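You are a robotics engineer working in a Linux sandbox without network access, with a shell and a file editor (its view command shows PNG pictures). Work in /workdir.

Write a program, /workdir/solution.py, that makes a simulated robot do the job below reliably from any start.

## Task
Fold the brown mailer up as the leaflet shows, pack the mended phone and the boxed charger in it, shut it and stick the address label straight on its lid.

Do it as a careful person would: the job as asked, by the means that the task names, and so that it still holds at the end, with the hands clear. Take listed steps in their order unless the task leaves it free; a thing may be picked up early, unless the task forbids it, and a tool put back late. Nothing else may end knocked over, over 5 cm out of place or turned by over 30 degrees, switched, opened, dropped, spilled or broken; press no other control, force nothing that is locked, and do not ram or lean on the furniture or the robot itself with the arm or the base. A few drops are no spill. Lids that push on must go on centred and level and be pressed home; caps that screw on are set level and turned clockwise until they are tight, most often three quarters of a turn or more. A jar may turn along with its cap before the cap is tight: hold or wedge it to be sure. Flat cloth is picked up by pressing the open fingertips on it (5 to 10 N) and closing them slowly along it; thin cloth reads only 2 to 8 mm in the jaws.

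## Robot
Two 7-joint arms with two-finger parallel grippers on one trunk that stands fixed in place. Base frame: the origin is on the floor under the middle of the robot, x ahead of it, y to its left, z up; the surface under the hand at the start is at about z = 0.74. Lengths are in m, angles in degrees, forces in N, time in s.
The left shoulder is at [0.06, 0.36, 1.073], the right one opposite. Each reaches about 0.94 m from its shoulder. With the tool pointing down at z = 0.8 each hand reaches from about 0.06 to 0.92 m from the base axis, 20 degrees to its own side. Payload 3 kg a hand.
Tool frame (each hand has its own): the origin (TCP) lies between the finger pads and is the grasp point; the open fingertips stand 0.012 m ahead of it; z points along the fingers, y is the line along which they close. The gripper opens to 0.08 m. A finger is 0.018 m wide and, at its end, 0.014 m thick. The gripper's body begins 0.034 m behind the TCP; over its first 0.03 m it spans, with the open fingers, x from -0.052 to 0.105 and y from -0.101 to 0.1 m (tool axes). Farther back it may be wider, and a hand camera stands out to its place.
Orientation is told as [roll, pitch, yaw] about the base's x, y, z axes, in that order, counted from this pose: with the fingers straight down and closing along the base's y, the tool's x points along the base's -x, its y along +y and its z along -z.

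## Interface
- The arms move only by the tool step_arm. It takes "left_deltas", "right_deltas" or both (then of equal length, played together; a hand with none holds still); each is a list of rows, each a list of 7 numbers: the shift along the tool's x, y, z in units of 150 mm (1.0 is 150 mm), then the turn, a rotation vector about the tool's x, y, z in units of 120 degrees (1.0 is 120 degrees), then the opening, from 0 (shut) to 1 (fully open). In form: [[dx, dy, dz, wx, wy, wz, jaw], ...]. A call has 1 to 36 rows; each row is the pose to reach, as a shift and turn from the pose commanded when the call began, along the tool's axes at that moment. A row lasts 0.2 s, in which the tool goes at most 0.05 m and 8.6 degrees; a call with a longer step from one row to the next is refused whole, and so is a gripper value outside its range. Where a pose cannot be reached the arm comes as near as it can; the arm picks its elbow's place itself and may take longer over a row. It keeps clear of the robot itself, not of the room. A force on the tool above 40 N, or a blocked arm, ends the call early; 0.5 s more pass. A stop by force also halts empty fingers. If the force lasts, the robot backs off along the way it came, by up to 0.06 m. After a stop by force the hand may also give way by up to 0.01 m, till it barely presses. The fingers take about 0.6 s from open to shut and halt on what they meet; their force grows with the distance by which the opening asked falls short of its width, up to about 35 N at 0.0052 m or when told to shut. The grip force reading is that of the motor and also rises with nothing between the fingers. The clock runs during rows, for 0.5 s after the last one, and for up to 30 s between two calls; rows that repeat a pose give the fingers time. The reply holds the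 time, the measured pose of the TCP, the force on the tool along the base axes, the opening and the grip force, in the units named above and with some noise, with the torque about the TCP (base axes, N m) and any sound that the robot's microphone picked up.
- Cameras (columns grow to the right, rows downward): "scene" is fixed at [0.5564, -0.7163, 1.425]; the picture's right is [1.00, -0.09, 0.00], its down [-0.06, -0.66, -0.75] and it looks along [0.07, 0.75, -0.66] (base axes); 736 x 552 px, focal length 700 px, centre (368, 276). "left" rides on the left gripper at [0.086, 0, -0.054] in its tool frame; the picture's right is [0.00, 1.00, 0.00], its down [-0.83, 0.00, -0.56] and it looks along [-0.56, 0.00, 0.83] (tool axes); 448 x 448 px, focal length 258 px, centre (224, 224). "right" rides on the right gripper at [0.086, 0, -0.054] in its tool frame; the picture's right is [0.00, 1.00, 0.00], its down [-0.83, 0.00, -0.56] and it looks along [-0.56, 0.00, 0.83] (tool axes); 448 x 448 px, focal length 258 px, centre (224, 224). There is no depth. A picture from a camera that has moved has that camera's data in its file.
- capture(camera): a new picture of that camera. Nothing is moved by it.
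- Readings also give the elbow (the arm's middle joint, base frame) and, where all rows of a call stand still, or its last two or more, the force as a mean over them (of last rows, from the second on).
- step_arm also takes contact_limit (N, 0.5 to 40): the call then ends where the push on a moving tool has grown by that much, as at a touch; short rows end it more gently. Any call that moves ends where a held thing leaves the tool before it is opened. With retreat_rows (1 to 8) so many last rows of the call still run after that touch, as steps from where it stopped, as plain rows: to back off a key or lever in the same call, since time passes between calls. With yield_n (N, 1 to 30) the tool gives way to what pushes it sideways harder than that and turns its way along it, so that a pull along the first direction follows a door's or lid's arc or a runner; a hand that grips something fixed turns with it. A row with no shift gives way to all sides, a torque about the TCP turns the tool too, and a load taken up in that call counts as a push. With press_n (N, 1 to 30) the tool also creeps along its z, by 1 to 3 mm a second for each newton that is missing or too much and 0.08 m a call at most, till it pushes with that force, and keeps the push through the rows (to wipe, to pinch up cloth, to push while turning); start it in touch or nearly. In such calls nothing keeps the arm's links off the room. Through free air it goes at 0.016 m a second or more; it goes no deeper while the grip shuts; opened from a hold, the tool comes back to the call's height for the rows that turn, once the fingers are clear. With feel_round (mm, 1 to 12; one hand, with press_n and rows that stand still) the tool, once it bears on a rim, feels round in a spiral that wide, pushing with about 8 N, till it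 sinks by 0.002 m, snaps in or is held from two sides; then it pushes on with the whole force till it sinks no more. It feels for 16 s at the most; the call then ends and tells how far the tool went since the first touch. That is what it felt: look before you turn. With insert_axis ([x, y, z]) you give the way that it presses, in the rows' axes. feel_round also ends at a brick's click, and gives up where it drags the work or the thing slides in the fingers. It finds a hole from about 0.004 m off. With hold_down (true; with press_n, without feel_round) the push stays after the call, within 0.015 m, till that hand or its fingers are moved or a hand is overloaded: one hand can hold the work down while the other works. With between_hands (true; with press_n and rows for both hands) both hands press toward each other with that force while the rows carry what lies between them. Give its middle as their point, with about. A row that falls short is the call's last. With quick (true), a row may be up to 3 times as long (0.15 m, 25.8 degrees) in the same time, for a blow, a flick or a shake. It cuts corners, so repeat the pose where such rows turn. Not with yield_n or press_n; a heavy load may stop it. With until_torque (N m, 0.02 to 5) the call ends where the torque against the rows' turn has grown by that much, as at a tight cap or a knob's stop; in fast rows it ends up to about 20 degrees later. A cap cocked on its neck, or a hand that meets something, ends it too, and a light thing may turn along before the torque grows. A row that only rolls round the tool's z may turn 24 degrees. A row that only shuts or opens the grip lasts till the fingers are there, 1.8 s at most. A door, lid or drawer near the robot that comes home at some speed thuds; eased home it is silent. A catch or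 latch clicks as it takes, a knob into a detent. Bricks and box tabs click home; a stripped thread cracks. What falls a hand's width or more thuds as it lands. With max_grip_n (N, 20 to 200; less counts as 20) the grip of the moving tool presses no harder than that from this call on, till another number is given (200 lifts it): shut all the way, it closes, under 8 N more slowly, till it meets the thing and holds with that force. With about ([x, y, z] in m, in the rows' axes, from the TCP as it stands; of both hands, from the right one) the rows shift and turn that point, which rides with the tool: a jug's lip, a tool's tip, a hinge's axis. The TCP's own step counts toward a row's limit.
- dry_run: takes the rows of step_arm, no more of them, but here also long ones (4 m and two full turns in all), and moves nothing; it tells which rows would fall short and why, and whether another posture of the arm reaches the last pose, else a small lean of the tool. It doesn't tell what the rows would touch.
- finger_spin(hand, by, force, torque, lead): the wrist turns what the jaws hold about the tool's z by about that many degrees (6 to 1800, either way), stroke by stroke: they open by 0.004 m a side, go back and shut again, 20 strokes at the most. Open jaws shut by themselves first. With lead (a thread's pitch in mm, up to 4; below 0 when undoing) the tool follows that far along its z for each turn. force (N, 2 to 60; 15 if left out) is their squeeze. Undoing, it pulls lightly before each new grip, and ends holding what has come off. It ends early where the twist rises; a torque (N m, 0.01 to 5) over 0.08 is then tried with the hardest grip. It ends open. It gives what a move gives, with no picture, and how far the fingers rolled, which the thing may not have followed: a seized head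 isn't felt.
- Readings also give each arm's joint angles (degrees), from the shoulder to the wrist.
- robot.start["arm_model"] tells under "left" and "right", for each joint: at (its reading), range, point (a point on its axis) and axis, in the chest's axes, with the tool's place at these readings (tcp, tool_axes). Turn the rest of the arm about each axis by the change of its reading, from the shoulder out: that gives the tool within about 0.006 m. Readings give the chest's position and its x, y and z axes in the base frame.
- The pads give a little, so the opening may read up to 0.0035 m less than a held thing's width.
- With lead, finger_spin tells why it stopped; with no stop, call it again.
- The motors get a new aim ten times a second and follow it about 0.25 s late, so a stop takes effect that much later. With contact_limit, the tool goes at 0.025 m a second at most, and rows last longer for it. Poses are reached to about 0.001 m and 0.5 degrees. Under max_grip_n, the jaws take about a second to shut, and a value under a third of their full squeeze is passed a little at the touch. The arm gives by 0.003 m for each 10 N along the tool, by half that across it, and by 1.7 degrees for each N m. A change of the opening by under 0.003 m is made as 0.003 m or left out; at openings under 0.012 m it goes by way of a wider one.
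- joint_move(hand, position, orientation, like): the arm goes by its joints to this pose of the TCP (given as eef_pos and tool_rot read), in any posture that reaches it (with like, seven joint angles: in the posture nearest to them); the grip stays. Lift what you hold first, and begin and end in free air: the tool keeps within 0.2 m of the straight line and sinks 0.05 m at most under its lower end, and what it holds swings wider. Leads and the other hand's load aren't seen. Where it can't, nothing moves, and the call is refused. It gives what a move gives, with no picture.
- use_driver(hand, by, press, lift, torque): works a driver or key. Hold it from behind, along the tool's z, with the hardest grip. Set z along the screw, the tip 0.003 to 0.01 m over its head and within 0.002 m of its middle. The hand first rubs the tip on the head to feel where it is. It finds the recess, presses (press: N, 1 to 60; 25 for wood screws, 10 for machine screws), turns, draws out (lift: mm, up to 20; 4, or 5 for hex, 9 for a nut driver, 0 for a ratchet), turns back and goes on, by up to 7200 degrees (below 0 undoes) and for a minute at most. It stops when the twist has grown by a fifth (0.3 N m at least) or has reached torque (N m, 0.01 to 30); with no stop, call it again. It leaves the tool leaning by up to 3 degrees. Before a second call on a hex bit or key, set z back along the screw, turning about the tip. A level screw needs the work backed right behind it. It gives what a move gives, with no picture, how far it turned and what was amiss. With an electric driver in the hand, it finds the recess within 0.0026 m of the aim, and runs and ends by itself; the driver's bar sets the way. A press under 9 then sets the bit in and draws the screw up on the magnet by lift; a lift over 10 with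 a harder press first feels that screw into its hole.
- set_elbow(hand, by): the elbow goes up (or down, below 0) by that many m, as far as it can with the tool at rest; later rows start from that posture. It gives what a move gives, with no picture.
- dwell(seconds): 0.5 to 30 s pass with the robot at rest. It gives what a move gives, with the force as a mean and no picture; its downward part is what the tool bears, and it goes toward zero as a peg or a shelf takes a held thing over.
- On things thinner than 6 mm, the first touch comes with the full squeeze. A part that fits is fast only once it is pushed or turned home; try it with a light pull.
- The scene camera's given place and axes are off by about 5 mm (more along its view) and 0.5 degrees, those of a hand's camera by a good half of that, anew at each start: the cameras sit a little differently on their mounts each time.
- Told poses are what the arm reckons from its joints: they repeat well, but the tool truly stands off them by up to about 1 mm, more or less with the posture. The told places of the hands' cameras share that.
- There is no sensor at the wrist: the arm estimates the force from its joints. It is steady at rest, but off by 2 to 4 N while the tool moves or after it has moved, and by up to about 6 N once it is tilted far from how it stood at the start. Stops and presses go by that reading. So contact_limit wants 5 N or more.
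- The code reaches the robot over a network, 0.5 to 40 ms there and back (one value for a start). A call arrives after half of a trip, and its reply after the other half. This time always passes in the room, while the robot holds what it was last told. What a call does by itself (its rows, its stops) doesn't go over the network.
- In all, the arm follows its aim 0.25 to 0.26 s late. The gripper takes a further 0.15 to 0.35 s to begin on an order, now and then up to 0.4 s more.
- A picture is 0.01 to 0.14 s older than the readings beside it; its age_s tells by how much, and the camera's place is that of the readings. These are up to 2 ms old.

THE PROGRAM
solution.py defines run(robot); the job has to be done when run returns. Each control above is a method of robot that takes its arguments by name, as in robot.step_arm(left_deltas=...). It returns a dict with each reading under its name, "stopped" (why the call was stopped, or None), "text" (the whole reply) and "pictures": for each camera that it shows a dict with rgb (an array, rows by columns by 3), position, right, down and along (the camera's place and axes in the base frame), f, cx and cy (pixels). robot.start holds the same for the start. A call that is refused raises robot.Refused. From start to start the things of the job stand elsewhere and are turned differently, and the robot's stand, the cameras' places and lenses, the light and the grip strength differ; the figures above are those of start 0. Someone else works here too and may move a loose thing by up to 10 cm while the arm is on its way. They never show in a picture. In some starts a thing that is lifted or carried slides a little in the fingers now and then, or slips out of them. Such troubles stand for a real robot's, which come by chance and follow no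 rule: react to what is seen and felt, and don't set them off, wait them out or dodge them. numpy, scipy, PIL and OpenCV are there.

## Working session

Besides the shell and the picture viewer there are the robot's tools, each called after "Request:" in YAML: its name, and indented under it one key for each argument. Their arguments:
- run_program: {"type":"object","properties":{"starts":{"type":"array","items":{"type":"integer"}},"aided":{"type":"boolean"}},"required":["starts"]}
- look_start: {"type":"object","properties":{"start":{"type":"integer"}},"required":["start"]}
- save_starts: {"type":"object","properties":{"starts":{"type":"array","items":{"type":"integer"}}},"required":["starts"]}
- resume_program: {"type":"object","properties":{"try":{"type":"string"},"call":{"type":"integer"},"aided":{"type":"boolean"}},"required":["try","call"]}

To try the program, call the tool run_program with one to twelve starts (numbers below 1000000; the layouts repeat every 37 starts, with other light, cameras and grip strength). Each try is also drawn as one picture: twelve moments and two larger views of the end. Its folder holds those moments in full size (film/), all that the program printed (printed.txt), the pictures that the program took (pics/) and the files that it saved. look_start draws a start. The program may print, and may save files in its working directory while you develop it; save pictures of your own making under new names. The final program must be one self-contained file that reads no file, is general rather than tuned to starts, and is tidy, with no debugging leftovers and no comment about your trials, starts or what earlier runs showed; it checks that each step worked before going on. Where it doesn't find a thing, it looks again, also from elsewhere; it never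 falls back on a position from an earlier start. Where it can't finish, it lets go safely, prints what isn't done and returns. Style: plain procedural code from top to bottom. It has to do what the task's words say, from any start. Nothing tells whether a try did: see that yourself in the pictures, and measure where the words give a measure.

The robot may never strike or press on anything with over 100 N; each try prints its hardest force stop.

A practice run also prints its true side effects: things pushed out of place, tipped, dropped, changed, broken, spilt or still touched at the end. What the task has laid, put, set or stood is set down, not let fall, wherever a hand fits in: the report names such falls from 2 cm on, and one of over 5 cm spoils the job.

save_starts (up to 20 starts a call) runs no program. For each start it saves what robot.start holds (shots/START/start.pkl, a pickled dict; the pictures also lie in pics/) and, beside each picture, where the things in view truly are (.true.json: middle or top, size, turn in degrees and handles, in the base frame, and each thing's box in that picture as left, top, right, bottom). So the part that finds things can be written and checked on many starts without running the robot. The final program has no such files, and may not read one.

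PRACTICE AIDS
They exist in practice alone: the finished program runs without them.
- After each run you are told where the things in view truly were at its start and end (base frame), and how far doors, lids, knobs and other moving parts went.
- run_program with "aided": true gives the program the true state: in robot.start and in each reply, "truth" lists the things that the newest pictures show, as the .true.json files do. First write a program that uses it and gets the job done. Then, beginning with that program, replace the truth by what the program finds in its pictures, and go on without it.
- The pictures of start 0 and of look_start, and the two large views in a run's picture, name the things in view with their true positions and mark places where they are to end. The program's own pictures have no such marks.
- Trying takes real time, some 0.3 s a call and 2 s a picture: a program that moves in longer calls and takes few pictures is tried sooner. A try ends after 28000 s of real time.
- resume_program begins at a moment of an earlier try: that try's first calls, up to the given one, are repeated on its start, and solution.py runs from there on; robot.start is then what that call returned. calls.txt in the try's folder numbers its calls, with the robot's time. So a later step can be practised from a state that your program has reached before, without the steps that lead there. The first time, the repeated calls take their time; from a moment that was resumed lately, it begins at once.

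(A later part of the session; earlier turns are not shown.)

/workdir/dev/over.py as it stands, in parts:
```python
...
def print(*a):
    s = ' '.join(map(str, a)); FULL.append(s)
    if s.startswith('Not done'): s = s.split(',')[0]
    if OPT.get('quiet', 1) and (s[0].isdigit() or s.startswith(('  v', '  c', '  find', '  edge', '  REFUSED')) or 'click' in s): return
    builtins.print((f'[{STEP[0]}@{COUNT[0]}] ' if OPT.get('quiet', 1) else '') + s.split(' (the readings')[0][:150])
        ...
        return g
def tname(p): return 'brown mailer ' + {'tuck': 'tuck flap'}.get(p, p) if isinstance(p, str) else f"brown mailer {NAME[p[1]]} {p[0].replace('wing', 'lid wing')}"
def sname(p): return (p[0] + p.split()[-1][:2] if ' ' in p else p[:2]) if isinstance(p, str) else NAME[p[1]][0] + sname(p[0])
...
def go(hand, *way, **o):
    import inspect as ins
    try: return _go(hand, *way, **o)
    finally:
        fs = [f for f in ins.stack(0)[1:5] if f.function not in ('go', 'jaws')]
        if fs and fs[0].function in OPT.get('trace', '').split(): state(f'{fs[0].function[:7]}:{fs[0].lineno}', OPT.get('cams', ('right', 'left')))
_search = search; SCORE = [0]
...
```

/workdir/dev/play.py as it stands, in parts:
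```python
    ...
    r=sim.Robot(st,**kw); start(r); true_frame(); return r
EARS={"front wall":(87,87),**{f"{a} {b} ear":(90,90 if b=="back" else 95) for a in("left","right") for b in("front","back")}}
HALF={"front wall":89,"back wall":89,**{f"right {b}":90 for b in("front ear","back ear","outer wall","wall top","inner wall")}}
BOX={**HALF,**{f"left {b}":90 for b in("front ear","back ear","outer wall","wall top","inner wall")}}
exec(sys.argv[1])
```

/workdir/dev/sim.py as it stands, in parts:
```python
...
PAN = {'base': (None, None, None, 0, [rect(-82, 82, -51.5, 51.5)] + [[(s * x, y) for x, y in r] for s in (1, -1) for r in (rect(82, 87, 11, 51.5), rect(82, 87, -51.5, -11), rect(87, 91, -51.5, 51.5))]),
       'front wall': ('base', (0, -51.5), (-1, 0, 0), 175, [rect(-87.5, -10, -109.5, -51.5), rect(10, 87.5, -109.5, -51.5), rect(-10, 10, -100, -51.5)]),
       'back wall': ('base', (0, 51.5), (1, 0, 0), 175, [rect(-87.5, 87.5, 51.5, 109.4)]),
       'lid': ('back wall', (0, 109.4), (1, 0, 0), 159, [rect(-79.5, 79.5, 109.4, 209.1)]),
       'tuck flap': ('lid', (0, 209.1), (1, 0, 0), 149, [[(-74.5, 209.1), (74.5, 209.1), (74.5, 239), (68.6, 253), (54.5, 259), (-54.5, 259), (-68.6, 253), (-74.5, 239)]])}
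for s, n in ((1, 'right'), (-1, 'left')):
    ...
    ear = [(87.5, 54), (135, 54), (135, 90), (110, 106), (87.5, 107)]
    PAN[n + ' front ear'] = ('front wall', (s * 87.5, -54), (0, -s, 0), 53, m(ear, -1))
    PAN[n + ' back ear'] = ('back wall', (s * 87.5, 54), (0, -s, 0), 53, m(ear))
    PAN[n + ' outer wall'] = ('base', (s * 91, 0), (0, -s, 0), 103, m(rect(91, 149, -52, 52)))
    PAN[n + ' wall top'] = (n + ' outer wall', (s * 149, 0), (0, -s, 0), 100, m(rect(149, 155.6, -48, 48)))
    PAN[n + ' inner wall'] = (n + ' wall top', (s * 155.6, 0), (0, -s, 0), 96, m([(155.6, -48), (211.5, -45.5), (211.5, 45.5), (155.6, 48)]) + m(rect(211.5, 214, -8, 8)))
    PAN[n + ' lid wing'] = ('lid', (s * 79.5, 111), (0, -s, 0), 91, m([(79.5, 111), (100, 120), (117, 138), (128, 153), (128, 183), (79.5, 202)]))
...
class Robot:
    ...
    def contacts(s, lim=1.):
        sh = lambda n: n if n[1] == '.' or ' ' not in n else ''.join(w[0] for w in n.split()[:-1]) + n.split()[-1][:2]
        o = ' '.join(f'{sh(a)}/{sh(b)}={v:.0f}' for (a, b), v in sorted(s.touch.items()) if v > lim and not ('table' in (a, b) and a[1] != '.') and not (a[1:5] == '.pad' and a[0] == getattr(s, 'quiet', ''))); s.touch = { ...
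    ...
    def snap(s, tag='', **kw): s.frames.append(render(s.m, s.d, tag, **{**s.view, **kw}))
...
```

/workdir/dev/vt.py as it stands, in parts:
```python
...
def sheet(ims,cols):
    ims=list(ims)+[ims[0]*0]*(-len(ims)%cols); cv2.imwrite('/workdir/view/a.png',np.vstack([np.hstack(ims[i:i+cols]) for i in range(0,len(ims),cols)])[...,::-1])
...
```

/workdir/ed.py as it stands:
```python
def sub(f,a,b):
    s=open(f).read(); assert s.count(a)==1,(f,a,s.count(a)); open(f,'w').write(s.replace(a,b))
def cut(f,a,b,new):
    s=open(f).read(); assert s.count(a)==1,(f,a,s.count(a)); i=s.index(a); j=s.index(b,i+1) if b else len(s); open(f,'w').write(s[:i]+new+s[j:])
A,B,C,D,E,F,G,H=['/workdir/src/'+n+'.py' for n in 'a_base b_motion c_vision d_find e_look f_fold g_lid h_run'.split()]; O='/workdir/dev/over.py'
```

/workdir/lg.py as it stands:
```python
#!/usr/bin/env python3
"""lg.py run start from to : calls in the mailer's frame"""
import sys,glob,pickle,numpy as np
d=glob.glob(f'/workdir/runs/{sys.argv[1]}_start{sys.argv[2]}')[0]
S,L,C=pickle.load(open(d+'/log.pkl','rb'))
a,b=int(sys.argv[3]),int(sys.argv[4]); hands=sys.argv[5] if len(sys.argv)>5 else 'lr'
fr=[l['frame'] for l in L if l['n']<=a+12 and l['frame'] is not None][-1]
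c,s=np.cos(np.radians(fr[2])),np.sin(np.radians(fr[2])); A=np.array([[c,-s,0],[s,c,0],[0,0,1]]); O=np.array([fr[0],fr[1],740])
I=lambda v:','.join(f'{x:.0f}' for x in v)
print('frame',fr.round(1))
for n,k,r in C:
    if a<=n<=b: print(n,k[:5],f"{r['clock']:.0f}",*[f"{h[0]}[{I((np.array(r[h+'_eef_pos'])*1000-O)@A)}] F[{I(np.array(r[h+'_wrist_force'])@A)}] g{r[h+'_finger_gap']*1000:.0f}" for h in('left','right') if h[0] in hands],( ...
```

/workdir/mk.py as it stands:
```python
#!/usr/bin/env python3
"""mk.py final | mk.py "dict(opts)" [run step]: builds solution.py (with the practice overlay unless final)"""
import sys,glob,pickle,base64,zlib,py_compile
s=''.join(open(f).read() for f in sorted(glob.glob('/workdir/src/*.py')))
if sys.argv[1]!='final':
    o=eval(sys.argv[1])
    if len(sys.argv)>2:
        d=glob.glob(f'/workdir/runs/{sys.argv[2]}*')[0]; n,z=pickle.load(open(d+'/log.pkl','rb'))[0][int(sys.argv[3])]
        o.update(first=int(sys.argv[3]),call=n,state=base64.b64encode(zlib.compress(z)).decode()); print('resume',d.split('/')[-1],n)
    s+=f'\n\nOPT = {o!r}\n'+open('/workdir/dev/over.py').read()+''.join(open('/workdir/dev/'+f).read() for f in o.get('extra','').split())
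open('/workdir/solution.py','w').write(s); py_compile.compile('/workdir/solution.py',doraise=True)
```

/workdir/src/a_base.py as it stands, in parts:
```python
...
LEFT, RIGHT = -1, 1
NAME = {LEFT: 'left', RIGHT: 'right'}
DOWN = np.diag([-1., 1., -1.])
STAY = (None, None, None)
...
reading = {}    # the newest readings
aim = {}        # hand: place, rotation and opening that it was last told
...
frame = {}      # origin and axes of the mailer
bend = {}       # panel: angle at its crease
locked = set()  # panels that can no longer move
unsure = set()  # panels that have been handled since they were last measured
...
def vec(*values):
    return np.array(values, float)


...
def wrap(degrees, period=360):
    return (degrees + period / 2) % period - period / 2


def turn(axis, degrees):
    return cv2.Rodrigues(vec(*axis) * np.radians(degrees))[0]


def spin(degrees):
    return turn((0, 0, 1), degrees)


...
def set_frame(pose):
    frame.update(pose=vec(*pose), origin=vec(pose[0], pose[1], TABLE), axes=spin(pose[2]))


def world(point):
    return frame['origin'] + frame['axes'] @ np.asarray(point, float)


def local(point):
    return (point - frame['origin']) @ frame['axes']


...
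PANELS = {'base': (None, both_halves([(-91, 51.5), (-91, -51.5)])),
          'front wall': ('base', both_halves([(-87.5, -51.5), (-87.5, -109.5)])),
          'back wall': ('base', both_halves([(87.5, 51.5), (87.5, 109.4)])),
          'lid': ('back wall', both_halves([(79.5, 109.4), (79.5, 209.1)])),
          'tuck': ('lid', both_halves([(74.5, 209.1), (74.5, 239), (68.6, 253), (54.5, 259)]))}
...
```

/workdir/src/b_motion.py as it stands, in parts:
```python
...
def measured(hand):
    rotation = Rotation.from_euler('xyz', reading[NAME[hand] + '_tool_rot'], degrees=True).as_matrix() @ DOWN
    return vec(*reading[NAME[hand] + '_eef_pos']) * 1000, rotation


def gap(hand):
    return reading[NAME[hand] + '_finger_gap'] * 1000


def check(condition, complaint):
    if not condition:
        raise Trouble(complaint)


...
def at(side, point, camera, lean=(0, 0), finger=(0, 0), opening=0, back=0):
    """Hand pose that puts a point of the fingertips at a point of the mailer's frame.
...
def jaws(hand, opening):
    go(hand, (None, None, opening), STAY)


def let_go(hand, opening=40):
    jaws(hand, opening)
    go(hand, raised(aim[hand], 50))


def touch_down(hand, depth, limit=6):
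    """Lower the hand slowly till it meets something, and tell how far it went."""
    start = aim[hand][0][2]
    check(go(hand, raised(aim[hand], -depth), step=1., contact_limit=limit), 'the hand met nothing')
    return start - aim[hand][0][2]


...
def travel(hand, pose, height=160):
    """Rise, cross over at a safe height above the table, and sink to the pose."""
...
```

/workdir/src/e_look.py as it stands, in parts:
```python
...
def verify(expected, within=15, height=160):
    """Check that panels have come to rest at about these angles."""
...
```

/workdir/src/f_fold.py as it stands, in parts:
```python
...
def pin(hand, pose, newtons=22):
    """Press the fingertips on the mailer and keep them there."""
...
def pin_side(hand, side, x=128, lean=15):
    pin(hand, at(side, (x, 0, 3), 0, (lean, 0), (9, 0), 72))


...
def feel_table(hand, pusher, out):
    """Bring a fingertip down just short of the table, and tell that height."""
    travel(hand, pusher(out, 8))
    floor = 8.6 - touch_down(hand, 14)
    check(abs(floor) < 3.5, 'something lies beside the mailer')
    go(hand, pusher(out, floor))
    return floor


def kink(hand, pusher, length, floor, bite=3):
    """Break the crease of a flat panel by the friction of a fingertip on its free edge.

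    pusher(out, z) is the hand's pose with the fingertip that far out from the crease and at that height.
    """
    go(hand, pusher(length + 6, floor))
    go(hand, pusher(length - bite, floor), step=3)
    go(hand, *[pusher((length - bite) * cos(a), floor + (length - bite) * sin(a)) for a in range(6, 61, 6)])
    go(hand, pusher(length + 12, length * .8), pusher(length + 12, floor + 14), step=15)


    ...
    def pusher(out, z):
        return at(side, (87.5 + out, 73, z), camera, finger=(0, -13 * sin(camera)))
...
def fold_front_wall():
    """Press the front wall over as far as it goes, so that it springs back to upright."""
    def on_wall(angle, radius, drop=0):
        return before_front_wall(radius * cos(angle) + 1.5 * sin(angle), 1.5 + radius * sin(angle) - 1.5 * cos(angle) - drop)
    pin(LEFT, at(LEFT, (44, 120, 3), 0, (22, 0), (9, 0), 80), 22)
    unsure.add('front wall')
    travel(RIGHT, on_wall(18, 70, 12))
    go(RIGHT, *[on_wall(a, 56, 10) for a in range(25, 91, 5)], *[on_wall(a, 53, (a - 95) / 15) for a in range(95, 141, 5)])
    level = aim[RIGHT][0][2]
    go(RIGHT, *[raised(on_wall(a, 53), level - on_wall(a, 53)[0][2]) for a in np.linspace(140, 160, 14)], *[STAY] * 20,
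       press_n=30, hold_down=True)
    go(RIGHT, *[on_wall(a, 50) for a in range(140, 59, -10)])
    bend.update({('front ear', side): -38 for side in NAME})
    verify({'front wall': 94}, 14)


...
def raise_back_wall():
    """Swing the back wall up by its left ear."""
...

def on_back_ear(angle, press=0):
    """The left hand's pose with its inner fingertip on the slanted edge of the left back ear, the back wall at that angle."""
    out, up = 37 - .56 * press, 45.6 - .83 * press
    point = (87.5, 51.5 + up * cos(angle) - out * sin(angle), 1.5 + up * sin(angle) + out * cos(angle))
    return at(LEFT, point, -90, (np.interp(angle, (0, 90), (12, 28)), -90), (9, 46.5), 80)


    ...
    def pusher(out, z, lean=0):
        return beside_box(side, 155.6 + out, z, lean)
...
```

```bash
cd /workdir && sed -n 60,200p dev/sim.py | cut -c1-260; cat dev/dbg.py | cut -c1-240; cat dev/t_hand.py | head -20 | cut -c1-200
```

```text
    Refused = Refused
    def __init__(s, state=None, at=(.52, -.06, -90), mu_t=.6, mu_c=.55, mu_f=.6, angles=None, lock=None):
        s.m = m = build(mu_t, mu_c, mu_f); s.d = d = mujoco.MjData(m); s.sim = True
        s.hn = [n for n in PAN if n != 'base']; s.hq = np.array([m.joint(n).qposadr[0] for n in s.hn])
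        s.put('mailer', (at[0], at[1], .7415), Rot.from_euler('z', at[2], degrees=True).as_matrix())
        s.put('mended phone', (.5, .6, .7485), np.eye(3)); s.put('boxed charger', (.7, .6, .7495), np.eye(3))
        s.cmd = {'left': [np.array([.54, .25, 1.03]), R0, 1.], 'right': [np.array([.6, -.25, 1.]), R0, 1.]}
        for h in s.cmd:
            s.put(h, *s.cmd[h][:2])
            for k in (1, -1): d.joint(f'{h}{k}').qpos = .04
        s.push = {'left': np.zeros(3), 'right': np.zeros(3)}; s.rest = np.zeros(16); s.peak = np.zeros(16); s.age = np.zeros(16); s.hj = np.array([m.joint(n).id for n in s.hn]); s.hl = np.array([PAN[n][3] for n in s.hn]); s.aim = {h: list(c) for h, c in s.cmd.
        if state:
            z = pickle.load(open(f'/workdir/dev/states/{state}.pkl', 'rb')); d.qpos[:] = z['q']; s.rest = z['rest']; s.peak = z['peak']; s.age = z['age']; s.cmd = z['cmd']; s.push = z['push']; s.aim = z['aim']
        for n, (a, r) in (angles or {}).items(): i = s.hn.index(n); d.qpos[s.hq[i]] = np.radians(a); s.rest[i] = r; s.peak[i] = abs(r) / .6 + 13.5
        s.lock = lock or (z.get('lock') if state else None) or {}
        for n, a in s.lock.items():
            j = m.joint(n); i = s.hn.index(n); j.range[:] = np.radians([a - .2, a + .2]); m.jnt_solref[j.id] = (.003, 1); d.qpos[s.hq[i]] = np.radians(a); s.rest[i] = a; s.peak[i] = 150
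        s.F = {h: np.zeros(3) for h in s.cmd}; s.creep = z['creep'] if state else {h: np.zeros(3) for h in s.cmd}; s.touch = {}; s.frames = []; s.film = 0
        mujoco.mj_forward(m, d); s.run(.1); s.start = s.reply()
    def put(s, n, p, R): s.d.joint(n).qpos[:] = [*p, *Rot.from_matrix(R).as_quat(scalar_first=True)]
    def save(s, name):
        os.makedirs('/workdir/dev/states', exist_ok=True)
        pickle.dump(dict(lock=s.lock, q=s.d.qpos.copy(), rest=s.rest, creep=s.creep, peak=s.peak, age=s.age, cmd=s.cmd, push=s.push, aim=s.aim), open(f'/workdir/dev/states/{name}.pkl', 'wb'))
    def pose(s, h): b = s.d.body(h); return b.xpos.copy(), b.xmat.reshape(3, 3).copy()
    def run(s, T, goal=None, lim=40, F0=None):
        m, d = s.m, s.d; n = max(1, round(T / .005)); a0 = {h: list(a) for h, a in s.aim.items()}
        rv = {h: Rot.from_matrix(g[1] @ a0[h][1].T).as_rotvec() for h, g in (goal or {}).items()}
        for i in range(n):
            for h in s.cmd:
                if goal and h in goal:
                    t = (i + 1) / n; s.aim[h][0] = a0[h][0] + t * (goal[h][0] - a0[h][0]); s.aim[h][1] = cv2.Rodrigues(rv[h] * t)[0] @ a0[h][1]
                pn = np.linalg.norm(s.push[h])
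                if pn:
                    u = s.push[h] / pn; s.creep[h] += u * np.clip((pn + s.F[h] @ u) * .002, -.02, .02) * .005
                    if s.creep[h] @ u > .015: s.creep[h] = u * .015
                s.aim[h][2] += np.clip(s.cmd[h][2] - s.aim[h][2], -.005 / .6, .005 / .6)
            th = np.degrees(d.qpos[s.hq])
            s.peak = np.maximum(s.peak, np.abs(th)); work = np.abs(th - s.rest) > .6 * (.4 * s.peak + 8.1)
            s.age = np.where(work & (s.peak > 25), s.age + (1 - s.age) * .005 / 2.5, s.age); gain = .6 * (1 + .14 * s.age)
            s.rest = np.maximum(s.rest, np.where(th > 0, gain * (th - 13.5), -200)); s.rest = np.minimum(s.rest, np.where(th < 0, gain * (th + 13.5), 200))
            s.rest = np.where((th >= 0) & (s.rest > th + 14.5), th + 14.5, np.where((th <= 0) & (s.rest < th - 14.5), th - 14.5, s.rest))
            pk = np.maximum(s.peak, 13.5)
            m.jnt_stiffness[s.hj] = s.hl / 175 * .22 * np.interp(pk, (13.5, 20, 34, 62, 85, 117, 150), (1, .96, .87, .77, .68, .6, .52)) * (1 - .25 * s.age) / np.radians(.4 * pk + 8.1)
            m.qpos_spring[s.hq] = np.radians(s.rest)
            for k in range(5):
                for h in s.cmd:
                    b = d.body(h); R = b.xmat.reshape(3, 3); j = d.joint(h); e = s.aim[h][0] + s.creep[h] - b.xpos; z = R[:, 2]
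                    F = 6667 * e - 3334 * z * (z @ e); s.F[h] += .05 * (-F + 220 * j.qvel[:3] - s.F[h])
                    E = s.aim[h][1] @ R.T
                    b.xfrc_applied[:3] = F - 220 * j.qvel[:3]
                    b.xfrc_applied[3:] = 33.7 * .5 * np.array([E[2, 1] - E[1, 2], E[0, 2] - E[2, 0], E[1, 0] - E[0, 1]]) - 1.8 * R @ j.qvel[3:]
                    for q in (1, -1):
                        jj = d.joint(f'{h}{q}'); jj.qfrc_applied = min(s.grip[h], max(-s.grip[h], 13000 * (s.aim[h][2] * .04 - (.002 if s.aim[h][2] == 0 else 0) - jj.qpos[0])))
                mujoco.mj_step(m, d)
            if i % 10 == 0: s.log()
            for h in (goal or {}):
                if np.linalg.norm(s.F[h]) > 40: return f'{h} hand: force passed its limit at 40 N'
                if F0 and np.linalg.norm(s.F[h] - F0[h]) > lim: return 'the push grew by as much as was asked'
    def log(s):
        f = np.zeros(6); acc = {}
        for i in range(s.d.ncon):
            c = s.d.contact[i]; k = tuple(sorted(s.m.geom(g).name.split('#')[0] for g in c.geom)); mujoco.mj_contactForce(s.m, s.d, i, f); acc[k] = acc.get(k, 0) + f[0]
        for k, v in acc.items(): s.touch[k] = max(s.touch.get(k, 0), v)
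    def contacts(s, lim=1.):
        sh = lambda n: n if n[1] == '.' or ' ' not in n else ''.join(w[0] for w in n.split()[:-1]) + n.split()[-1][:2]
        o = ' '.join(f'{sh(a)}/{sh(b)}={v:.0f}' for (a, b), v in sorted(s.touch.items()) if v > lim and not ('table' in (a, b) and a[1] != '.') and not (a[1:5] == '.pad' and a[0] == getattr(s, 'quiet', ''))); s.touch = {}; return o
    def truth(s):
        out = [dict(name='brown mailer ' + n, now=round(float(np.degrees(s.d.qpos[q])), 1), moves='turns') for n, q in zip(s.hn, s.hq)]
        for n, b in (('brown mailer', 'base'), ('mended phone',) * 2, ('boxed charger',) * 2):
            p, R = s.pose(b); out.append(dict(name=n, centre=p, yaw=round(float(np.degrees(np.arctan2(R[1, 0], R[0, 0]))), 1), tilt=round(float(np.degrees(np.arccos(min(1, R[2, 2]))))))) 
        return out
    def reply(s, stopped=None):
        r = dict(stopped=stopped, text='', clock=s.d.time, truth=s.truth(), pictures={c: {} for c in ('left', 'right', 'scene')})
        for h in s.cmd:
            p, R = s.pose(h); r[h + '_eef_pos'] = p; r[h + '_tool_rot'] = Rot.from_matrix(R @ R0).as_euler('xyz', degrees=True)
            r[h + '_wrist_force'] = s.F[h].copy(); r[h + '_finger_gap'] = float(2 * s.d.joint(h + '1').qpos[0])
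        return r
    def capture(s, camera): return s.reply()
    def joint_move(s, hand, position, orientation, like):
        s.cmd[hand][:2] = np.array(position), Rot.from_euler('xyz', orientation, degrees=True).as_matrix() @ R0; s.push[hand] = np.zeros(3); s.creep[hand] = np.zeros(3)
        stop = s.run(1.5, {hand: s.cmd[hand]}); s.run(.15); return s.reply(stop)
    def dwell(s, seconds): s.run(min(seconds, 4)); return s.reply()
    def step_arm(s, left_deltas=None, right_deltas=None, contact_limit=None, press_n=None, hold_down=False, insert_axis=None, max_grip_n=None):
        rows = {h: r for h, r in (('left', left_deltas), ('right', right_deltas)) if r}; c0 = {h: list(s.cmd[h]) for h in rows}; F0 = {h: s.F[h].copy() for h in rows}; stop = None
        for h in rows:
            s.push[h] = np.zeros(3); s.aim[h][0] = s.aim[h][0] + s.creep[h]; s.creep[h] = np.zeros(3)
            if max_grip_n: s.grip[h] = min(35, max_grip_n)
        for i in range(len(next(iter(rows.values())))):
            T = .2
            for h, r in rows.items():
                r = np.array(r[i]); p, R = c0[h][0] + c0[h][1] @ r[:3] * .15, c0[h][1] @ Rot.from_rotvec(np.radians(r[3:6] * 120)).as_matrix()
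                dist = np.linalg.norm(p - s.cmd[h][0])
                if dist > .0501: raise Refused('step too long')
                if contact_limit: T = max(T, dist / .025)
                if dist < 1e-6 and r[6] != s.cmd[h][2]: T = max(T, .7)
                s.cmd[h] = [p, R, r[6]]
                if press_n: s.push[h] = c0[h][1] @ np.array(insert_axis or (0, 0, 1.)) * press_n
            stop = s.run(T, {h: s.cmd[h] for h in rows}, contact_limit or 99, F0 if contact_limit else None)
            if s.film and i % s.film == s.film - 1: s.snap()
            if stop: break
        if stop or press_n:
            for h in rows:
                s.cmd[h][:2] = s.pose(h)
                if stop: s.push[h] *= 0; s.aim[h][:2] = s.pose(h); s.creep[h] *= 0
        s.run(.25)
        if press_n and not hold_down:
            for h in rows: s.push[h] *= 0
        return s.reply(stop)
    view = dict(az=-90, el=25, c=(0, 30, 50), w=420)
    def snap(s, tag='', **kw): s.frames.append(render(s.m, s.d, tag, **{**s.view, **kw}))
    def sheet(s, most=16, cols=4, f="/workdir/view/a.png"):
        fr = s.frames if len(s.frames) <= most else [s.frames[int(i)] for i in np.linspace(0, len(s.frames) - 1, most)]
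        fr = fr + [fr[0] * 0] * (-len(fr) % cols); cv2.imwrite(f, np.vstack([np.hstack(fr[i:i + cols]) for i in range(0, len(fr), cols)])); s.frames = []
_H = {}
def render(m, d, tag, az, el, c, w, size=(400, 300), frame=None):
    """orthographic; az = direction (mailer frame) from which it is seen"""
    b = d.body('base'); yaw = np.arctan2(b.xmat[3], b.xmat[0]); o = np.array([*b.xpos[:2], .74]); M = Rot.from_euler('z', yaw).as_matrix()
    a, e = np.radians([az, el]); out = np.array([np.cos(a) * np.cos(e), np.sin(a) * np.cos(e), np.sin(e)]); rt = np.array([-np.sin(a), np.cos(a), 0]); A = np.array([rt, -np.cross(out, rt), out])
    img = np.full((size[1], size[0], 3), 235, np.uint8); zb = np.full(size[::-1], -1e9); idb = np.zeros(size[::-1], int); k = size[0] / w
    for g in range(1, m.ngeom):
        if g not in _H:
            P = np.array(box(-1, 1, -1, 1, -1, 1)) * m.geom_size[g] if m.geom_type[g] == 6 else m.mesh_vert[m.mesh_vertadr[m.geom_dataid[g]]:][:m.mesh_vertnum[m.geom_dataid[g]]].astype(float)
            _H[g] = P, ConvexHull(P)
        P, H = _H[g]; R = d.geom_xmat[g].reshape(3, 3); Q = (((P @ R.T + d.geom_xpos[g] - o) @ M) * 1000 - c) @ A.T * k + [size[0] / 2, size[1] / 2, 0]; N = H.equations[:, :3] @ R.T @ M @ A.T; nm = m.geom(g).name
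        col = np.array((230, 170, 150) if nm[:2] == 'L.' else (150, 150, 235) if nm[:2] == 'R.' else (90, 190, 90) if nm[:4] in ('mend', 'boxe') else (90, 160, 215))
        for t, n in zip(H.simplices, N):
            if n[2] < .02: continue
            T = Q[t]; x0, y0 = np.maximum(T[:, :2].min(0).astype(int), 0); x1, y1 = np.minimum(T[:, :2].max(0).astype(int) + 2, size)
            if x1 <= x0 or y1 <= y0: continue
            mk = np.zeros((y1 - y0, x1 - x0), np.uint8); cv2.fillConvexPoly(mk, ((T[:, :2] - [x0, y0]) * 16).astype(np.int32), 1, shift=4)
            yy, xx = np.mgrid[y0:y1, x0:x1]; z = np.clip(T[0, 2] - (n[0] * (xx - T[0, 0]) + n[1] * (yy - T[0, 1])) / n[2], T[:, 2].min(), T[:, 2].max()); ok = (mk > 0) & (z > zb[y0:y1, x0:x1])
            zb[y0:y1, x0:x1][ok] = z[ok]; idb[y0:y1, x0:x1][ok] = m.geom_bodyid[g]; img[y0:y1, x0:x1][ok] = col * (.65 + .35 * n @ np.array([.4, -.6, .69]))
    img[:-1, :-1][(idb[1:, :-1] != idb[:-1, :-1]) | (idb[:-1, 1:] != idb[:-1, :-1])] = 40
    cv2.putText(img, f'{tag} {d.time:.1f}', (3, 14), 0, .45, (0, 0, 0)); img[-1] = img[:, -1] = 0
    return img
np.set_printoptions(precision=1, suppress=True, linewidth=200)
TRUTH = {}
def truth(cams=('right', 'left', 'scene'), need=None):
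    TRUTH.clear()
    for c in cams:
        for t in robot.capture(camera=c).get('truth') or []: TRUTH[t['name']] = t
        if need and all(n in TRUTH for n in need): break
    return TRUTH
def true_frame():
    t = truth(need=['brown mailer']).get('brown mailer')
    if t is None: print('   (mailer unseen)'); return
    frame.update(origin=vec(t['centre'][0] * 1000, t['centre'][1] * 1000, 740), axes=spin(t['yaw']))
def short(n): return "".join(w[0] for w in n.split()[2:-1]) + n.split()[-1][:2]
def state(tag='', only=None, cams=('right', 'left')):
    T = truth(cams); m = T.get('brown mailer'); s = ''
    if m:
        d = local(vec(*m['centre']) * 1000); s = f"d=({d[0]:.0f},{d[1]:.0f},{d[2]:.0f}) dyaw={(m['yaw'] - np.degrees(np.arctan2(frame['axes'][1, 0], frame['axes'][0, 0])) + 180) % 360 - 180:.0f} tilt={m['tilt']}"
    A = ' '.join(f"{short(n)}={t['now']:.0f}" for n, t in sorted(T.items()) if 'moves' in t and 'mailer' in n and (abs(t['now']) > 2.5 if only is None else any(short(n).startswith(o) for o in only.split())))
    F = ' '.join(f"{NAME[h][0].upper()}{(force(h) @ frame['axes']).round().astype(int)}" for h in NAME if np.abs(force(h)).max() > 2.5)
    E = '' if 'sim' in vars(robot) else 'sw ' + ' '.join(f'{swivel(h):.0f}' for h in NAME)
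    snd = ''
    print(f'{tag}: {A} | {s} | {F} {E} {snd}', ('| ' + robot.contacts()) if 'sim' in vars(robot) else '')
    if 'sim' in vars(robot): robot.snap(tag)

class Counted:
    def __init__(s, r, n=0): s.r = r; s.n = n; s.start = r.start; s.Refused = r.Refused
    def __getattr__(s, k):
        f = getattr(s.r, k)
        def g(**kw):
            s.n += 1; out = f(**kw)
            extra = [l for l in out.get('text', '').split('\n') if 'sound' in l or 'click' in l or 'thud' in l]
            if extra: print('   SOUND', s.n, extra)
            return out
        return g
def mark(tag): print(f'== {tag} @{getattr(robot, "n", "")}')

def swivel(h):
    sh = vec(60, -360 * h, 1073); w = measured(h)[0] - measured(h)[1][:, 2] * 208; u = (w - sh) / np.linalg.norm(w - sh); up = vec(0, 0, 1) - u * u[2]; up /= np.linalg.norm(up); v = vec(*reading[NAME[h] + '_elbow']) * 1000 - sh
    return np.degrees(np.arctan2(v @ np.cross(u, up), v @ up)) * h
def true_thing(n):
    t = truth(need=[n])[n]; return vec(*t['centre']) * 1000, t['yaw'], (50, 118, 17) if 'phone' in n else (52, 74, 19)
ims=[]
for r in RUNS:
    V=run_views(r,lambda l:l['cam']=='left' and l['reading']['left_eef_pos'][2]<.86 and (l['step']<4 or l['step'] in(19,20))); s=r
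    for v in V:
        restore(v); p,R=measured(LEFT)
        if R[2,2]>-.99: continue
        n=min([k for k in('mended phone','boxed charger') if k in v['truth']],key=lambda k:np.linalg.norm(tp(v['truth'][k])[:2]-p[:2]),default=None)
        if n is None: continue
        th=PHONE if 'phone' in n else CHARGER; t=v['truth'][n]; held=gap(LEFT)<60
        w={**v,'position':v['position']-vec(0,0,30*held)}
        q,sc=search([w],th['marks'],p,(40,40),8,np.arange(0,360,15)); th={**th,'least':0}; q=find([w],th,p,(40,40)); e=q-tp(t); e[2]=wrap(e[2],180)
        s+=f" {th['name'][0]}{'H' if held else ''}{sc:.2f}{e.round()}"
        if held: ims.append(cv2.resize(draw(w,[project(w,body(th,q))]),None,fx=.5,fy=.5))
    print(s)
sheet(ims[:12],6)
```

```bash
cd /workdir && cat > dev/rep.py <<'P'
"""src/ on the replica, vision replaced by truth. python3 dev/rep.py "code" """
import sys,glob,inspect as ins; sys.path.insert(0,'/workdir/dev')
import sim
for f in sorted(glob.glob('/workdir/src/*.py')): exec(compile(open(f).read(),f,'exec'))
np.set_printoptions(precision=1,suppress=True,linewidth=200)
def tname(p): return 'brown mailer ' + {'tuck': 'tuck flap'}.get(p, p) if isinstance(p, str) else f"brown mailer {NAME[p[1]]} {p[0].replace('wing', 'lid wing')}"
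def sname(p): return (p[0] + p.split()[-1][:2] if ' ' in p else p[:2]) if isinstance(p, str) else NAME[p[1]][0] + sname(p[0])
def I(v): return ','.join(f'{x:.0f}' for x in v)
def truth(): return {t['name']:t for t in robot.truth()}
ERR=vec(0,0,0); TRACE=''; SHOW=''
def look(h): return None
def measure_mailer(views):
    T=truth(); t=T['brown mailer']; set_frame(vec(t['centre'][0]*1000,t['centre'][1]*1000,t['yaw'])+ERR)
    for p in PANELS:
        if p!='base' and p not in locked and (p in bend or abs(T[tname(p)]['now'])>5): bend[p]=T[tname(p)]['now']
    unsure.clear(); return True
def state(tag=''):
    T=truth(); t=T['brown mailer']; A=' '.join(f"{sname(p)}={T[tname(p)]['now']:.0f}" for p in PANELS if sname(p) in SHOW.split())
    F=' '.join(f"{NAME[h][0].upper()}[{I(robot.F[NAME[h]]@frame['axes'])}]" for h in NAME)
    print(tag,A,f"d={I(local(t['centre']*1000)[:2])},{wrap(t['yaw']-frame['pose'][2]):.0f} t{t['tilt']}",F,'|',robot.contacts()); robot.snap(tag)
_go=go
def go(hand,*way,**o):
    try: return _go(hand,*way,**o)
    finally:
        fs=[f for f in ins.stack(0)[1:5] if f.function not in ('go','jaws')]
        if fs and fs[0].function in TRACE.split(): state(f'{fs[0].function[:7]}:{fs[0].lineno}')
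def begin(st=None,**kw):
    global robot
    robot=sim.Robot(st,**kw); reading.update(robot.start); bend.clear(); locked.clear()
    for h in NAME: aim[h]=(*measured(h),80)
    measure_mailer(0); locked.update(p for p in PANELS if tname(p)[13:] in (kw.get('lock') or robot.lock or {})); return robot
def attempt(f,*a):
    try: f(*a)
    except Trouble as t: print('TROUBLE',t)
EARS={"front wall":(87,87),**{f"{a} {b} ear":(90,90 if b=="back" else 95) for a in("left","right") for b in("front","back")}}
HALF={"front wall":89,"back wall":89,**{f"right {b}":90 for b in("front ear","back ear","outer wall","wall top","inner wall")}}
BOX={**HALF,**{f"left {b}":90 for b in("front ear","back ear","outer wall","wall top","inner wall")}}
exec(sys.argv[1])
P
python3 dev/rep.py "
TRACE='raise_back_wall'; SHOW='bwa fwa lfea lbea'
r=begin(angles=EARS); r.view=dict(az=180,el=10,c=(0,0,70),w=380); r.film=4; attempt(raise_back_wall); r.frames=r.frames[4:16]; r.sheet(8)"
```

```text
raise_b:152 fwa=87 bwa=-0 lfea=95 lbea=90 d=0,-0,0 t0 L[1,-0,0] R[-1,0,22] | L.pad+/lbea=25 L.pad-/lbea=24 R.pad+/rowa=11 R.pad-/rowa=11
raise_b:155 fwa=87 bwa=66 lfea=95 lbea=88 d=2,-9,4 t0 L[-5,-2,10] R[1,-1,22] | L.pad+/lbea=25 L.pad-/lbea=24 R.pad+/rowa=11 R.pad-/rowa=12
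raise_b:156 fwa=87 bwa=36 lfea=95 lbea=88 d=2,-4,1 t2 L[4,-3,-1] R[-1,2,22] | L.pad+/lbea=25 L.pad-/lbea=26 R.pad+/rowa=12 R.pad-/rowa=12
TROUBLE back wall rests at 30 degrees
```

View /workdir/view/a.png

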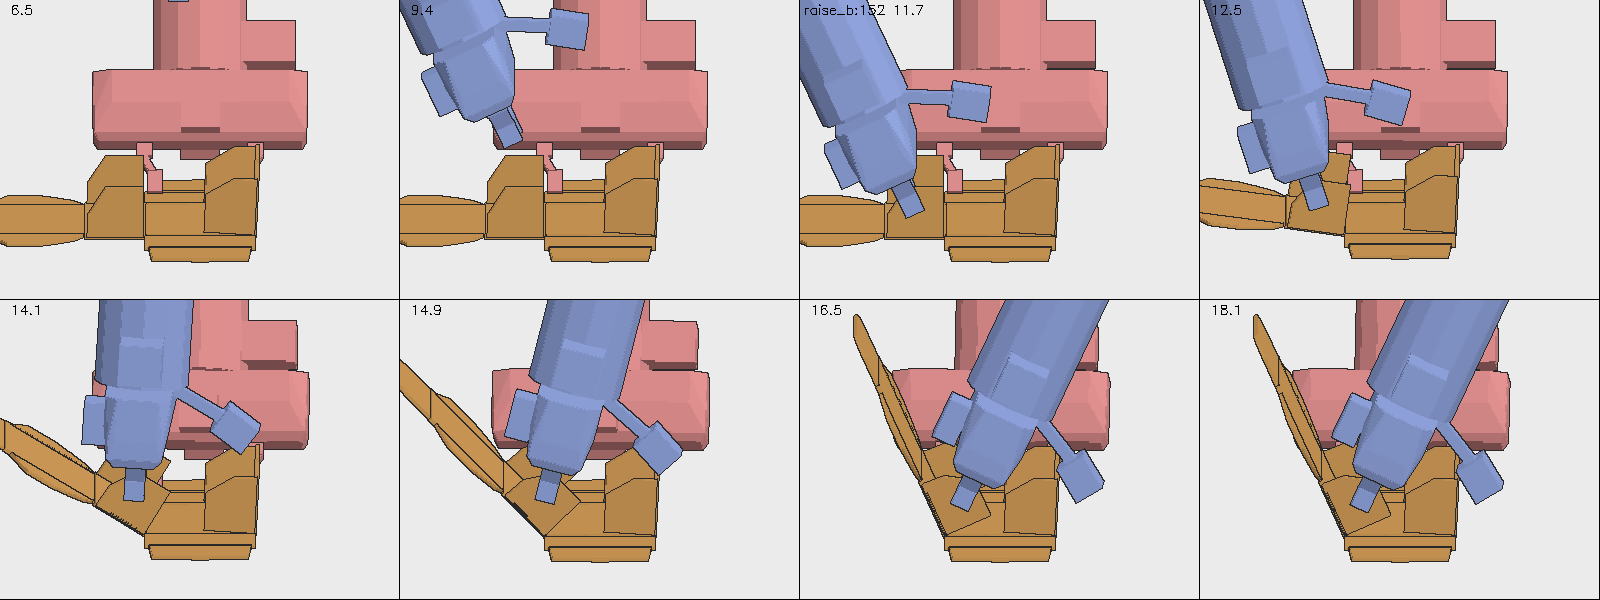

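```bash
cd /workdir && cat > /tmp/v.py <<'P'
def rb(side,L0,L1,tilt,out=33,up=33,deep=9,top=86,pinN=22):
    def holding(angle, opening=0):
        ear = turn((1,0,0), angle) @ turn((0, side, 0), tilt)
        rotation = frame['axes'] @ ear @ turn((1,0,0), min(-L0, L1 - angle)) @ spin(90) @ DOWN
        return world(vec(side*87.5, 51.5, 1.5) + ear @ vec(0, up, out)) - (12-deep)*rotation[:,2], rotation, opening
    pin(-side, at(-side, (140, 0, 3), 0, (22, 0), (9, 0), 72), pinN)
    travel(side, holding(0, 30)); jaws(side, 0); robot.contacts()
    go(side, *[holding(a) for a in np.linspace(0, top, 20)], *[STAY] * 15); state(f'{L0} {L1} {tilt} {out} {up} {deep}')
    go(side, *[holding(a) for a in range(80, 44, -5)]); let_go(side, 24); robot.contacts(); state('   rest'); robot.frames.pop()
SHOW='bwa fwa rbea'; FR=[]
for mu in (.6,1.):
  for a in ((25,25,0),(22,25,15),(22,25,15,33,33,0),(22,25,15,38,30,0)):
    r=begin(angles=EARS,mu_f=mu); r.view=dict(az=0,el=30,c=(0,0,70),w=380); r.quiet='L'; attempt(rb,RIGHT,*a); FR+=r.frames
r.frames=FR; r.sheet(8)
P
python3 dev/rep.py "exec(open('/tmp/v.py').read())"; grep -h "back wall turns" -r runs/05[67]*/*.txt 2>/dev/null | head -3; ./lg.py 057 2 190 230 | grep -n "g3 " | head
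```

```text
25 25 0 33 33 9 fwa=46 bwa=79 rbea=90 d=-0,-1,-0 t0 L[0,-0,22] R[1,-9,14] | R.camera/fwa=3 R.camera/rfea=26 R.pad+/rbea=25 R.pad-/rbea=24
   rest fwa=60 bwa=39 rbea=90 d=-0,1,0 t0 L[-0,1,22] R[0,-0,0] | 
22 25 15 33 33 9 fwa=87 bwa=81 rbea=74 d=-1,-1,-0 t1 L[-1,-0,22] R[-0,-2,2] | R.pad+/rbea=24 R.pad-/rbea=25
   rest fwa=87 bwa=40 rbea=88 d=-0,1,0 t0 L[1,1,22] R[0,-0,0] | 
22 25 15 33 33 0 fwa=87 bwa=80 rbea=75 d=-1,-1,-0 t0 L[-1,-0,22] R[2,-1,2] | R.pad+/rbea=22 R.pad-/rbea=24
   rest fwa=87 bwa=40 rbea=89 d=-0,1,0 t0 L[-0,1,22] R[0,-0,0] | 
22 25 15 38 30 0 fwa=87 bwa=81 rbea=75 d=-0,-0,0 t0 L[-0,-0,22] R[0,-1,2] | R.pad+/rbea=22 R.pad-/rbea=24
   rest fwa=87 bwa=40 rbea=89 d=-0,1,0 t0 L[0,0,22] R[0,-0,0] | 
25 25 0 33 33 9 fwa=46 bwa=80 rbea=90 d=-0,-2,-0 t0 L[0,-1,22] R[2,-9,15] | R.camera/fwa=6 R.camera/rfea=28 R.pad+/rbea=25 R.pad-/rbea=24
   rest fwa=61 bwa=39 rbea=90 d=-0,4,1 t0 L[-0,2,22] R[0,-0,0] | 
22 25 15 33 33 9 fwa=87 bwa=79 rbea=74 d=-1,-3,-1 t0 L[-1,-1,22] R[2,-2,3] | R.pad+/rbea=25 R.pad-/rbea=25
   rest fwa=87 bwa=39 rbea=87 d=0,2,1 t0 L[2,2,22] R[0,-0,0] | 
22 25 15 33 33 0 fwa=87 bwa=79 rbea=74 d=-1,-1,-0 t0 L[-1,-0,22] R[2,-1,2] | R.pad+/rbea=22 R.pad-/rbea=25
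   rest fwa=87 bwa=39 rbea=88 d=-0,1,0 t0 L[1,1,22] R[0,-0,0] | 
22 25 15 38 30 0 fwa=87 bwa=81 rbea=75 d=-1,-1,-0 t0 L[-1,-0,22] R[1,-1,2] | R.pad+/rbea=22 R.pad-/rbea=24
   rest fwa=87 bwa=40 rbea=89 d=-0,2,1 t0 L[-0,1,22] R[0,-0,0] | 
```

```bash
cd /workdir && grep -n -A16 "def raise_back_wall" dev/fold.py | cut -c1-200; cat > /tmp/v2.py <<'P'
src=open('/tmp/v.py').read().split("SHOW=")[0]; exec(src)
SHOW='bwa fwa rbea'; FR=[]
for mu in (.6,1.):
  for a in ((30,28,15,36,31,3,94),(22,28,15,36,31,3,94),(12,28,15,36,31,3,94)):
    r=begin(angles=EARS,mu_f=mu); r.view=dict(az=0 if mu<1 else -70,el=30,c=(0,0,70),w=380); r.quiet='L'; attempt(rb,RIGHT,*a); FR+=r.frames
r.frames=FR; r.sheet(6,3)
P
python3 dev/rep.py "exec(open('/tmp/v2.py').read())"
```

```text
125:def raise_back_wall():
126-    travel(LEFT, on_back_ear(0, -8))
127-    go(LEFT, on_back_ear(0, 2), step=3)
128-    state('on')
129-    go(LEFT, *[on_back_ear(a, 2) for a in range(5, 56, 5)])
130-    state('55')
131-    push_back_wall_upright(52, 99)
132-    reading.update(robot.dwell(seconds=3))
133-    go(LEFT, *[on_back_ear(a, -4 - (90 - a) / 4) for a in range(90, 39, -10)])
134-    state('rest')
135-
136-
137-def hold_back_wall(angle=47):
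138-    travel(LEFT, on_back_ear(angle, -10))
139-    touch_down(LEFT, 25, 5)
140-    state('touch')
141-    push_back_wall_upright(angle)
30 28 15 36 31 3 fwa=87 bwa=90 rbea=75 d=-0,0,0 t0 L[-0,-0,22] R[1,-1,1] | R.pad+/rbea=22 R.pad-/rbea=24
   rest fwa=87 bwa=46 rbea=88 d=-0,2,1 t0 L[0,1,22] R[0,-0,0] | 
22 28 15 36 31 3 fwa=87 bwa=89 rbea=75 d=-0,-0,0 t1 L[-0,-0,22] R[0,-1,2] | R.pad+/rbea=23 R.pad-/rbea=25
   rest fwa=87 bwa=46 rbea=88 d=-0,2,1 t0 L[-0,1,22] R[0,-0,0] | 
12 28 15 36 31 3 fwa=87 bwa=88 rbea=75 d=-1,-1,-0 t1 L[-1,-0,22] R[-0,-1,2] | R.pad+/rbea=23 R.pad-/rbea=24
   rest fwa=87 bwa=45 rbea=88 d=-0,2,1 t0 L[0,1,22] R[0,-0,0] | 
30 28 15 36 31 3 fwa=87 bwa=90 rbea=75 d=-0,-0,0 t0 L[-0,-0,22] R[1,-1,2] | R.pad+/rbea=22 R.pad-/rbea=24
   rest fwa=87 bwa=46 rbea=88 d=-0,2,1 t0 L[1,1,22] R[0,-0,0] | 
22 28 15 36 31 3 fwa=87 bwa=89 rbea=75 d=-1,-0,-0 t1 L[-1,-0,22] R[0,-2,2] | R.pad+/rbea=22 R.pad-/rbea=24
   rest fwa=87 bwa=45 rbea=88 d=-0,2,1 t0 L[1,1,22] R[0,-0,0] | 
12 28 15 36 31 3 fwa=87 bwa=87 rbea=74 d=-1,-2,-0 t1 L[-1,-0,22] R[0,-2,2] | R.pad+/rbea=23 R.pad-/rbea=24
   rest fwa=87 bwa=44 rbea=88 d=-0,2,1 t0 L[1,2,22] R[0,-0,0] | 
```

```bash
cd /workdir && python3 - <<'P'
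from ed import *
cut(F,"def raise_back_wall():","def on_back_ear",'''def raise_back_wall():
    """Swing the back wall up by an ear, which is held a little open so that the camera passes the front wall."""
    side, start = LEFT if frame['pose'][1] > 0 else RIGHT, bend.get('back wall', 0)
    def holding(angle, opening=0):
        ear = turn((1, 0, 0), angle) @ turn((0, side, 0), 15)
        rotation = frame['axes'] @ ear @ turn((1, 0, 0), min(-18, 28 - angle)) @ spin(90) @ DOWN
        return world(vec(side * 87.5, 51.5, 1.5) + ear @ vec(0, 31, 36)) - 9 * rotation[:, 2], rotation, opening
    pin_side(-side, -side, 140, 22)
    travel(side, holding(start, 40))
    jaws(side, 0)
    check(gap(side) > 1, 'the ear is not in the fingers')
    unsure.add('back wall')
    go(side, *[holding(a) for a in np.linspace(start, 95, 21)], *[STAY] * 15)
    go(side, *[holding(a) for a in range(88, 47, -5)])
    let_go(side, 36)
    verify({'back wall': 50}, 10, 200)


''')
P
python3 dev/rep.py "
TRACE='raise_back_wall'; SHOW='bwa fwa lfea lbea'
r=begin(angles=EARS,at=(.52,.03,-90)); r.quiet='R'; attempt(raise_back_wall); state()"
./lg.py 059 2 388 397; ./lg.py 059 7 143 151;  ./lg.py 059 11 147 155
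```

```text
raise_b:153 fwa=87 bwa=0 lfea=95 lbea=75 d=0,-0,0 t0 L[1,0,0] R[-2,0,22] | L.pad+/lbea=21 L.pad-/lbea=22
raise_b:156 fwa=86 bwa=89 lfea=97 lbea=75 d=0,-0,0 t1 L[-1,-1,2] R[0,-0,22] | L.body/fwa=1 L.pad+/lbea=25 L.pad-/lbea=22
raise_b:157 fwa=87 bwa=48 lfea=95 lbea=75 d=0,1,-0 t0 L[2,-1,0] R[-0,1,22] | L.pad+/lbea=21 L.pad-/lbea=23
 fwa=87 bwa=46 lfea=95 lbea=89 d=0,0,0 t0 L[-0,-0,0] R[-0,-0,-0] | L.pad+/lbea=14 L.pad-/lbea=15
frame [496.3 -16.3 272.2]
388 step_ 651 l[-141,-6,292] F[1,-4,-0] g80 r[135,-25,82] F[-2,-1,0] g80 
389 step_ 654 l[-141,-7,292] F[1,-4,-0] g80 r[135,-25,75] F[-1,-2,2] g80 stopped in row 12 (right hand)
390 step_ 655 l[-141,-7,292] F[1,-4,-0] g80 r[134,-25,73] F[2,0,21] g79 
392 joint 657 l[-214,-31,160] F[-2,-3,-0] g80 r[134,-25,72] F[3,-0,22] g79 
393 step_ 659 l[-213,-32,22] F[-1,-1,-1] g0 r[133,-25,72] F[1,0,22] g79 
394 step_ 662 l[-214,-32,15] F[-2,-0,-0] g0 r[133,-25,72] F[1,0,21] g80 stopped in row 10 (left hand):
395 step_ 662 l[-214,-30,15] F[-2,-1,-1] g0 r[133,-25,72] F[1,0,21] g80 
396 step_ 663 l[-182,-29,16] F[-2,0,2] g9 r[132,-25,74] F[-2,2,3] g80 stopped in row 2 (left hand): 
frame [592.9  86.3 270.6]
143 step_ 247 l[-40,121,24] F[1,-1,1] g80 r[139,-16,292] F[-1,0,-1] g80 
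144 step_ 249 l[-41,121,18] F[-1,-1,1] g80 r[139,-16,292] F[-1,0,-1] g80 stopped in row 11 (left hand):
145 step_ 251 l[-41,121,18] F[-2,-5,22] g80 r[139,-17,292] F[-1,0,-1] g80 
147 joint 252 l[-41,121,18] F[-3,-8,24] g80 r[30,-132,160] F[-1,0,-0] g80 
148 step_ 255 l[-41,121,18] F[-2,-5,23] g80 r[29,-132,21] F[-0,-1,-0] g0 
149 step_ 260 l[-41,122,18] F[-2,-3,22] g80 r[30,-28,46] F[3,-8,3] g0 
150 step_ 268 l[-42,125,18] F[-2,1,4] g80 r[28,-17,28] F[2,-6,8] g9 stopped in row 34 (right hand)
frame [640.2 -31.4 270.4]
147 step_ 278 l[-40,119,23] F[0,0,1] g80 r[139,-15,291] F[1,-1,-2] g80 
148 step_ 280 l[-40,119,18] F[1,1,2] g79 r[139,-15,291] F[1,-1,-2] g80 stopped in row 11 (left hand):
149 step_ 282 l[-40,120,18] F[-3,-7,22] g80 r[139,-15,292] F[1,-1,-2] g80 
151 joint 283 l[-40,120,18] F[-1,-5,22] g80 r[30,-131,160] F[1,-1,-1] g80 
152 step_ 285 l[-40,120,18] F[-1,-5,21] g80 r[30,-132,22] F[1,-1,-1] g0 
153 step_ 291 l[-40,122,18] F[-2,-2,21] g80 r[31,-27,47] F[5,-7,3] g0 
154 step_ 294 l[-41,123,18] F[0,-1,4] g79 r[29,-18,38] F[1,-2,8] g0 stopped in row 13 (left hand):
```

```bash
cd /workdir && python3 - <<'P'
from ed import *
sub(F,"    go(hand, pusher(length + 6, floor))\n","    go(hand, pusher(length + 8, floor + 3), step=12)\n    go(hand, pusher(length + 6, floor), step=2)\n")
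sub(F,'''    floor = 8.6 - touch_down(hand, 14)
    check(abs(floor) < 3.5, 'something lies beside the mailer')
    go(hand, pusher(out, floor))
''','''    floor = 8.6 - touch_down(hand, 14)
    check(abs(floor) < 3.5, 'something lies beside the mailer')
    go(hand, pusher(out, floor + 3))
''')
sub(F,"(9, 0), 80), 22)\n    unsure","(9, 0), 80), 16)\n    unsure")
sub(F,"verify({'back wall': 50}, 10, 200)","verify({'back wall': 50}, 9, 200)")
P
./mk.py "dict(strict=3)"
```

```text
(no output)
```

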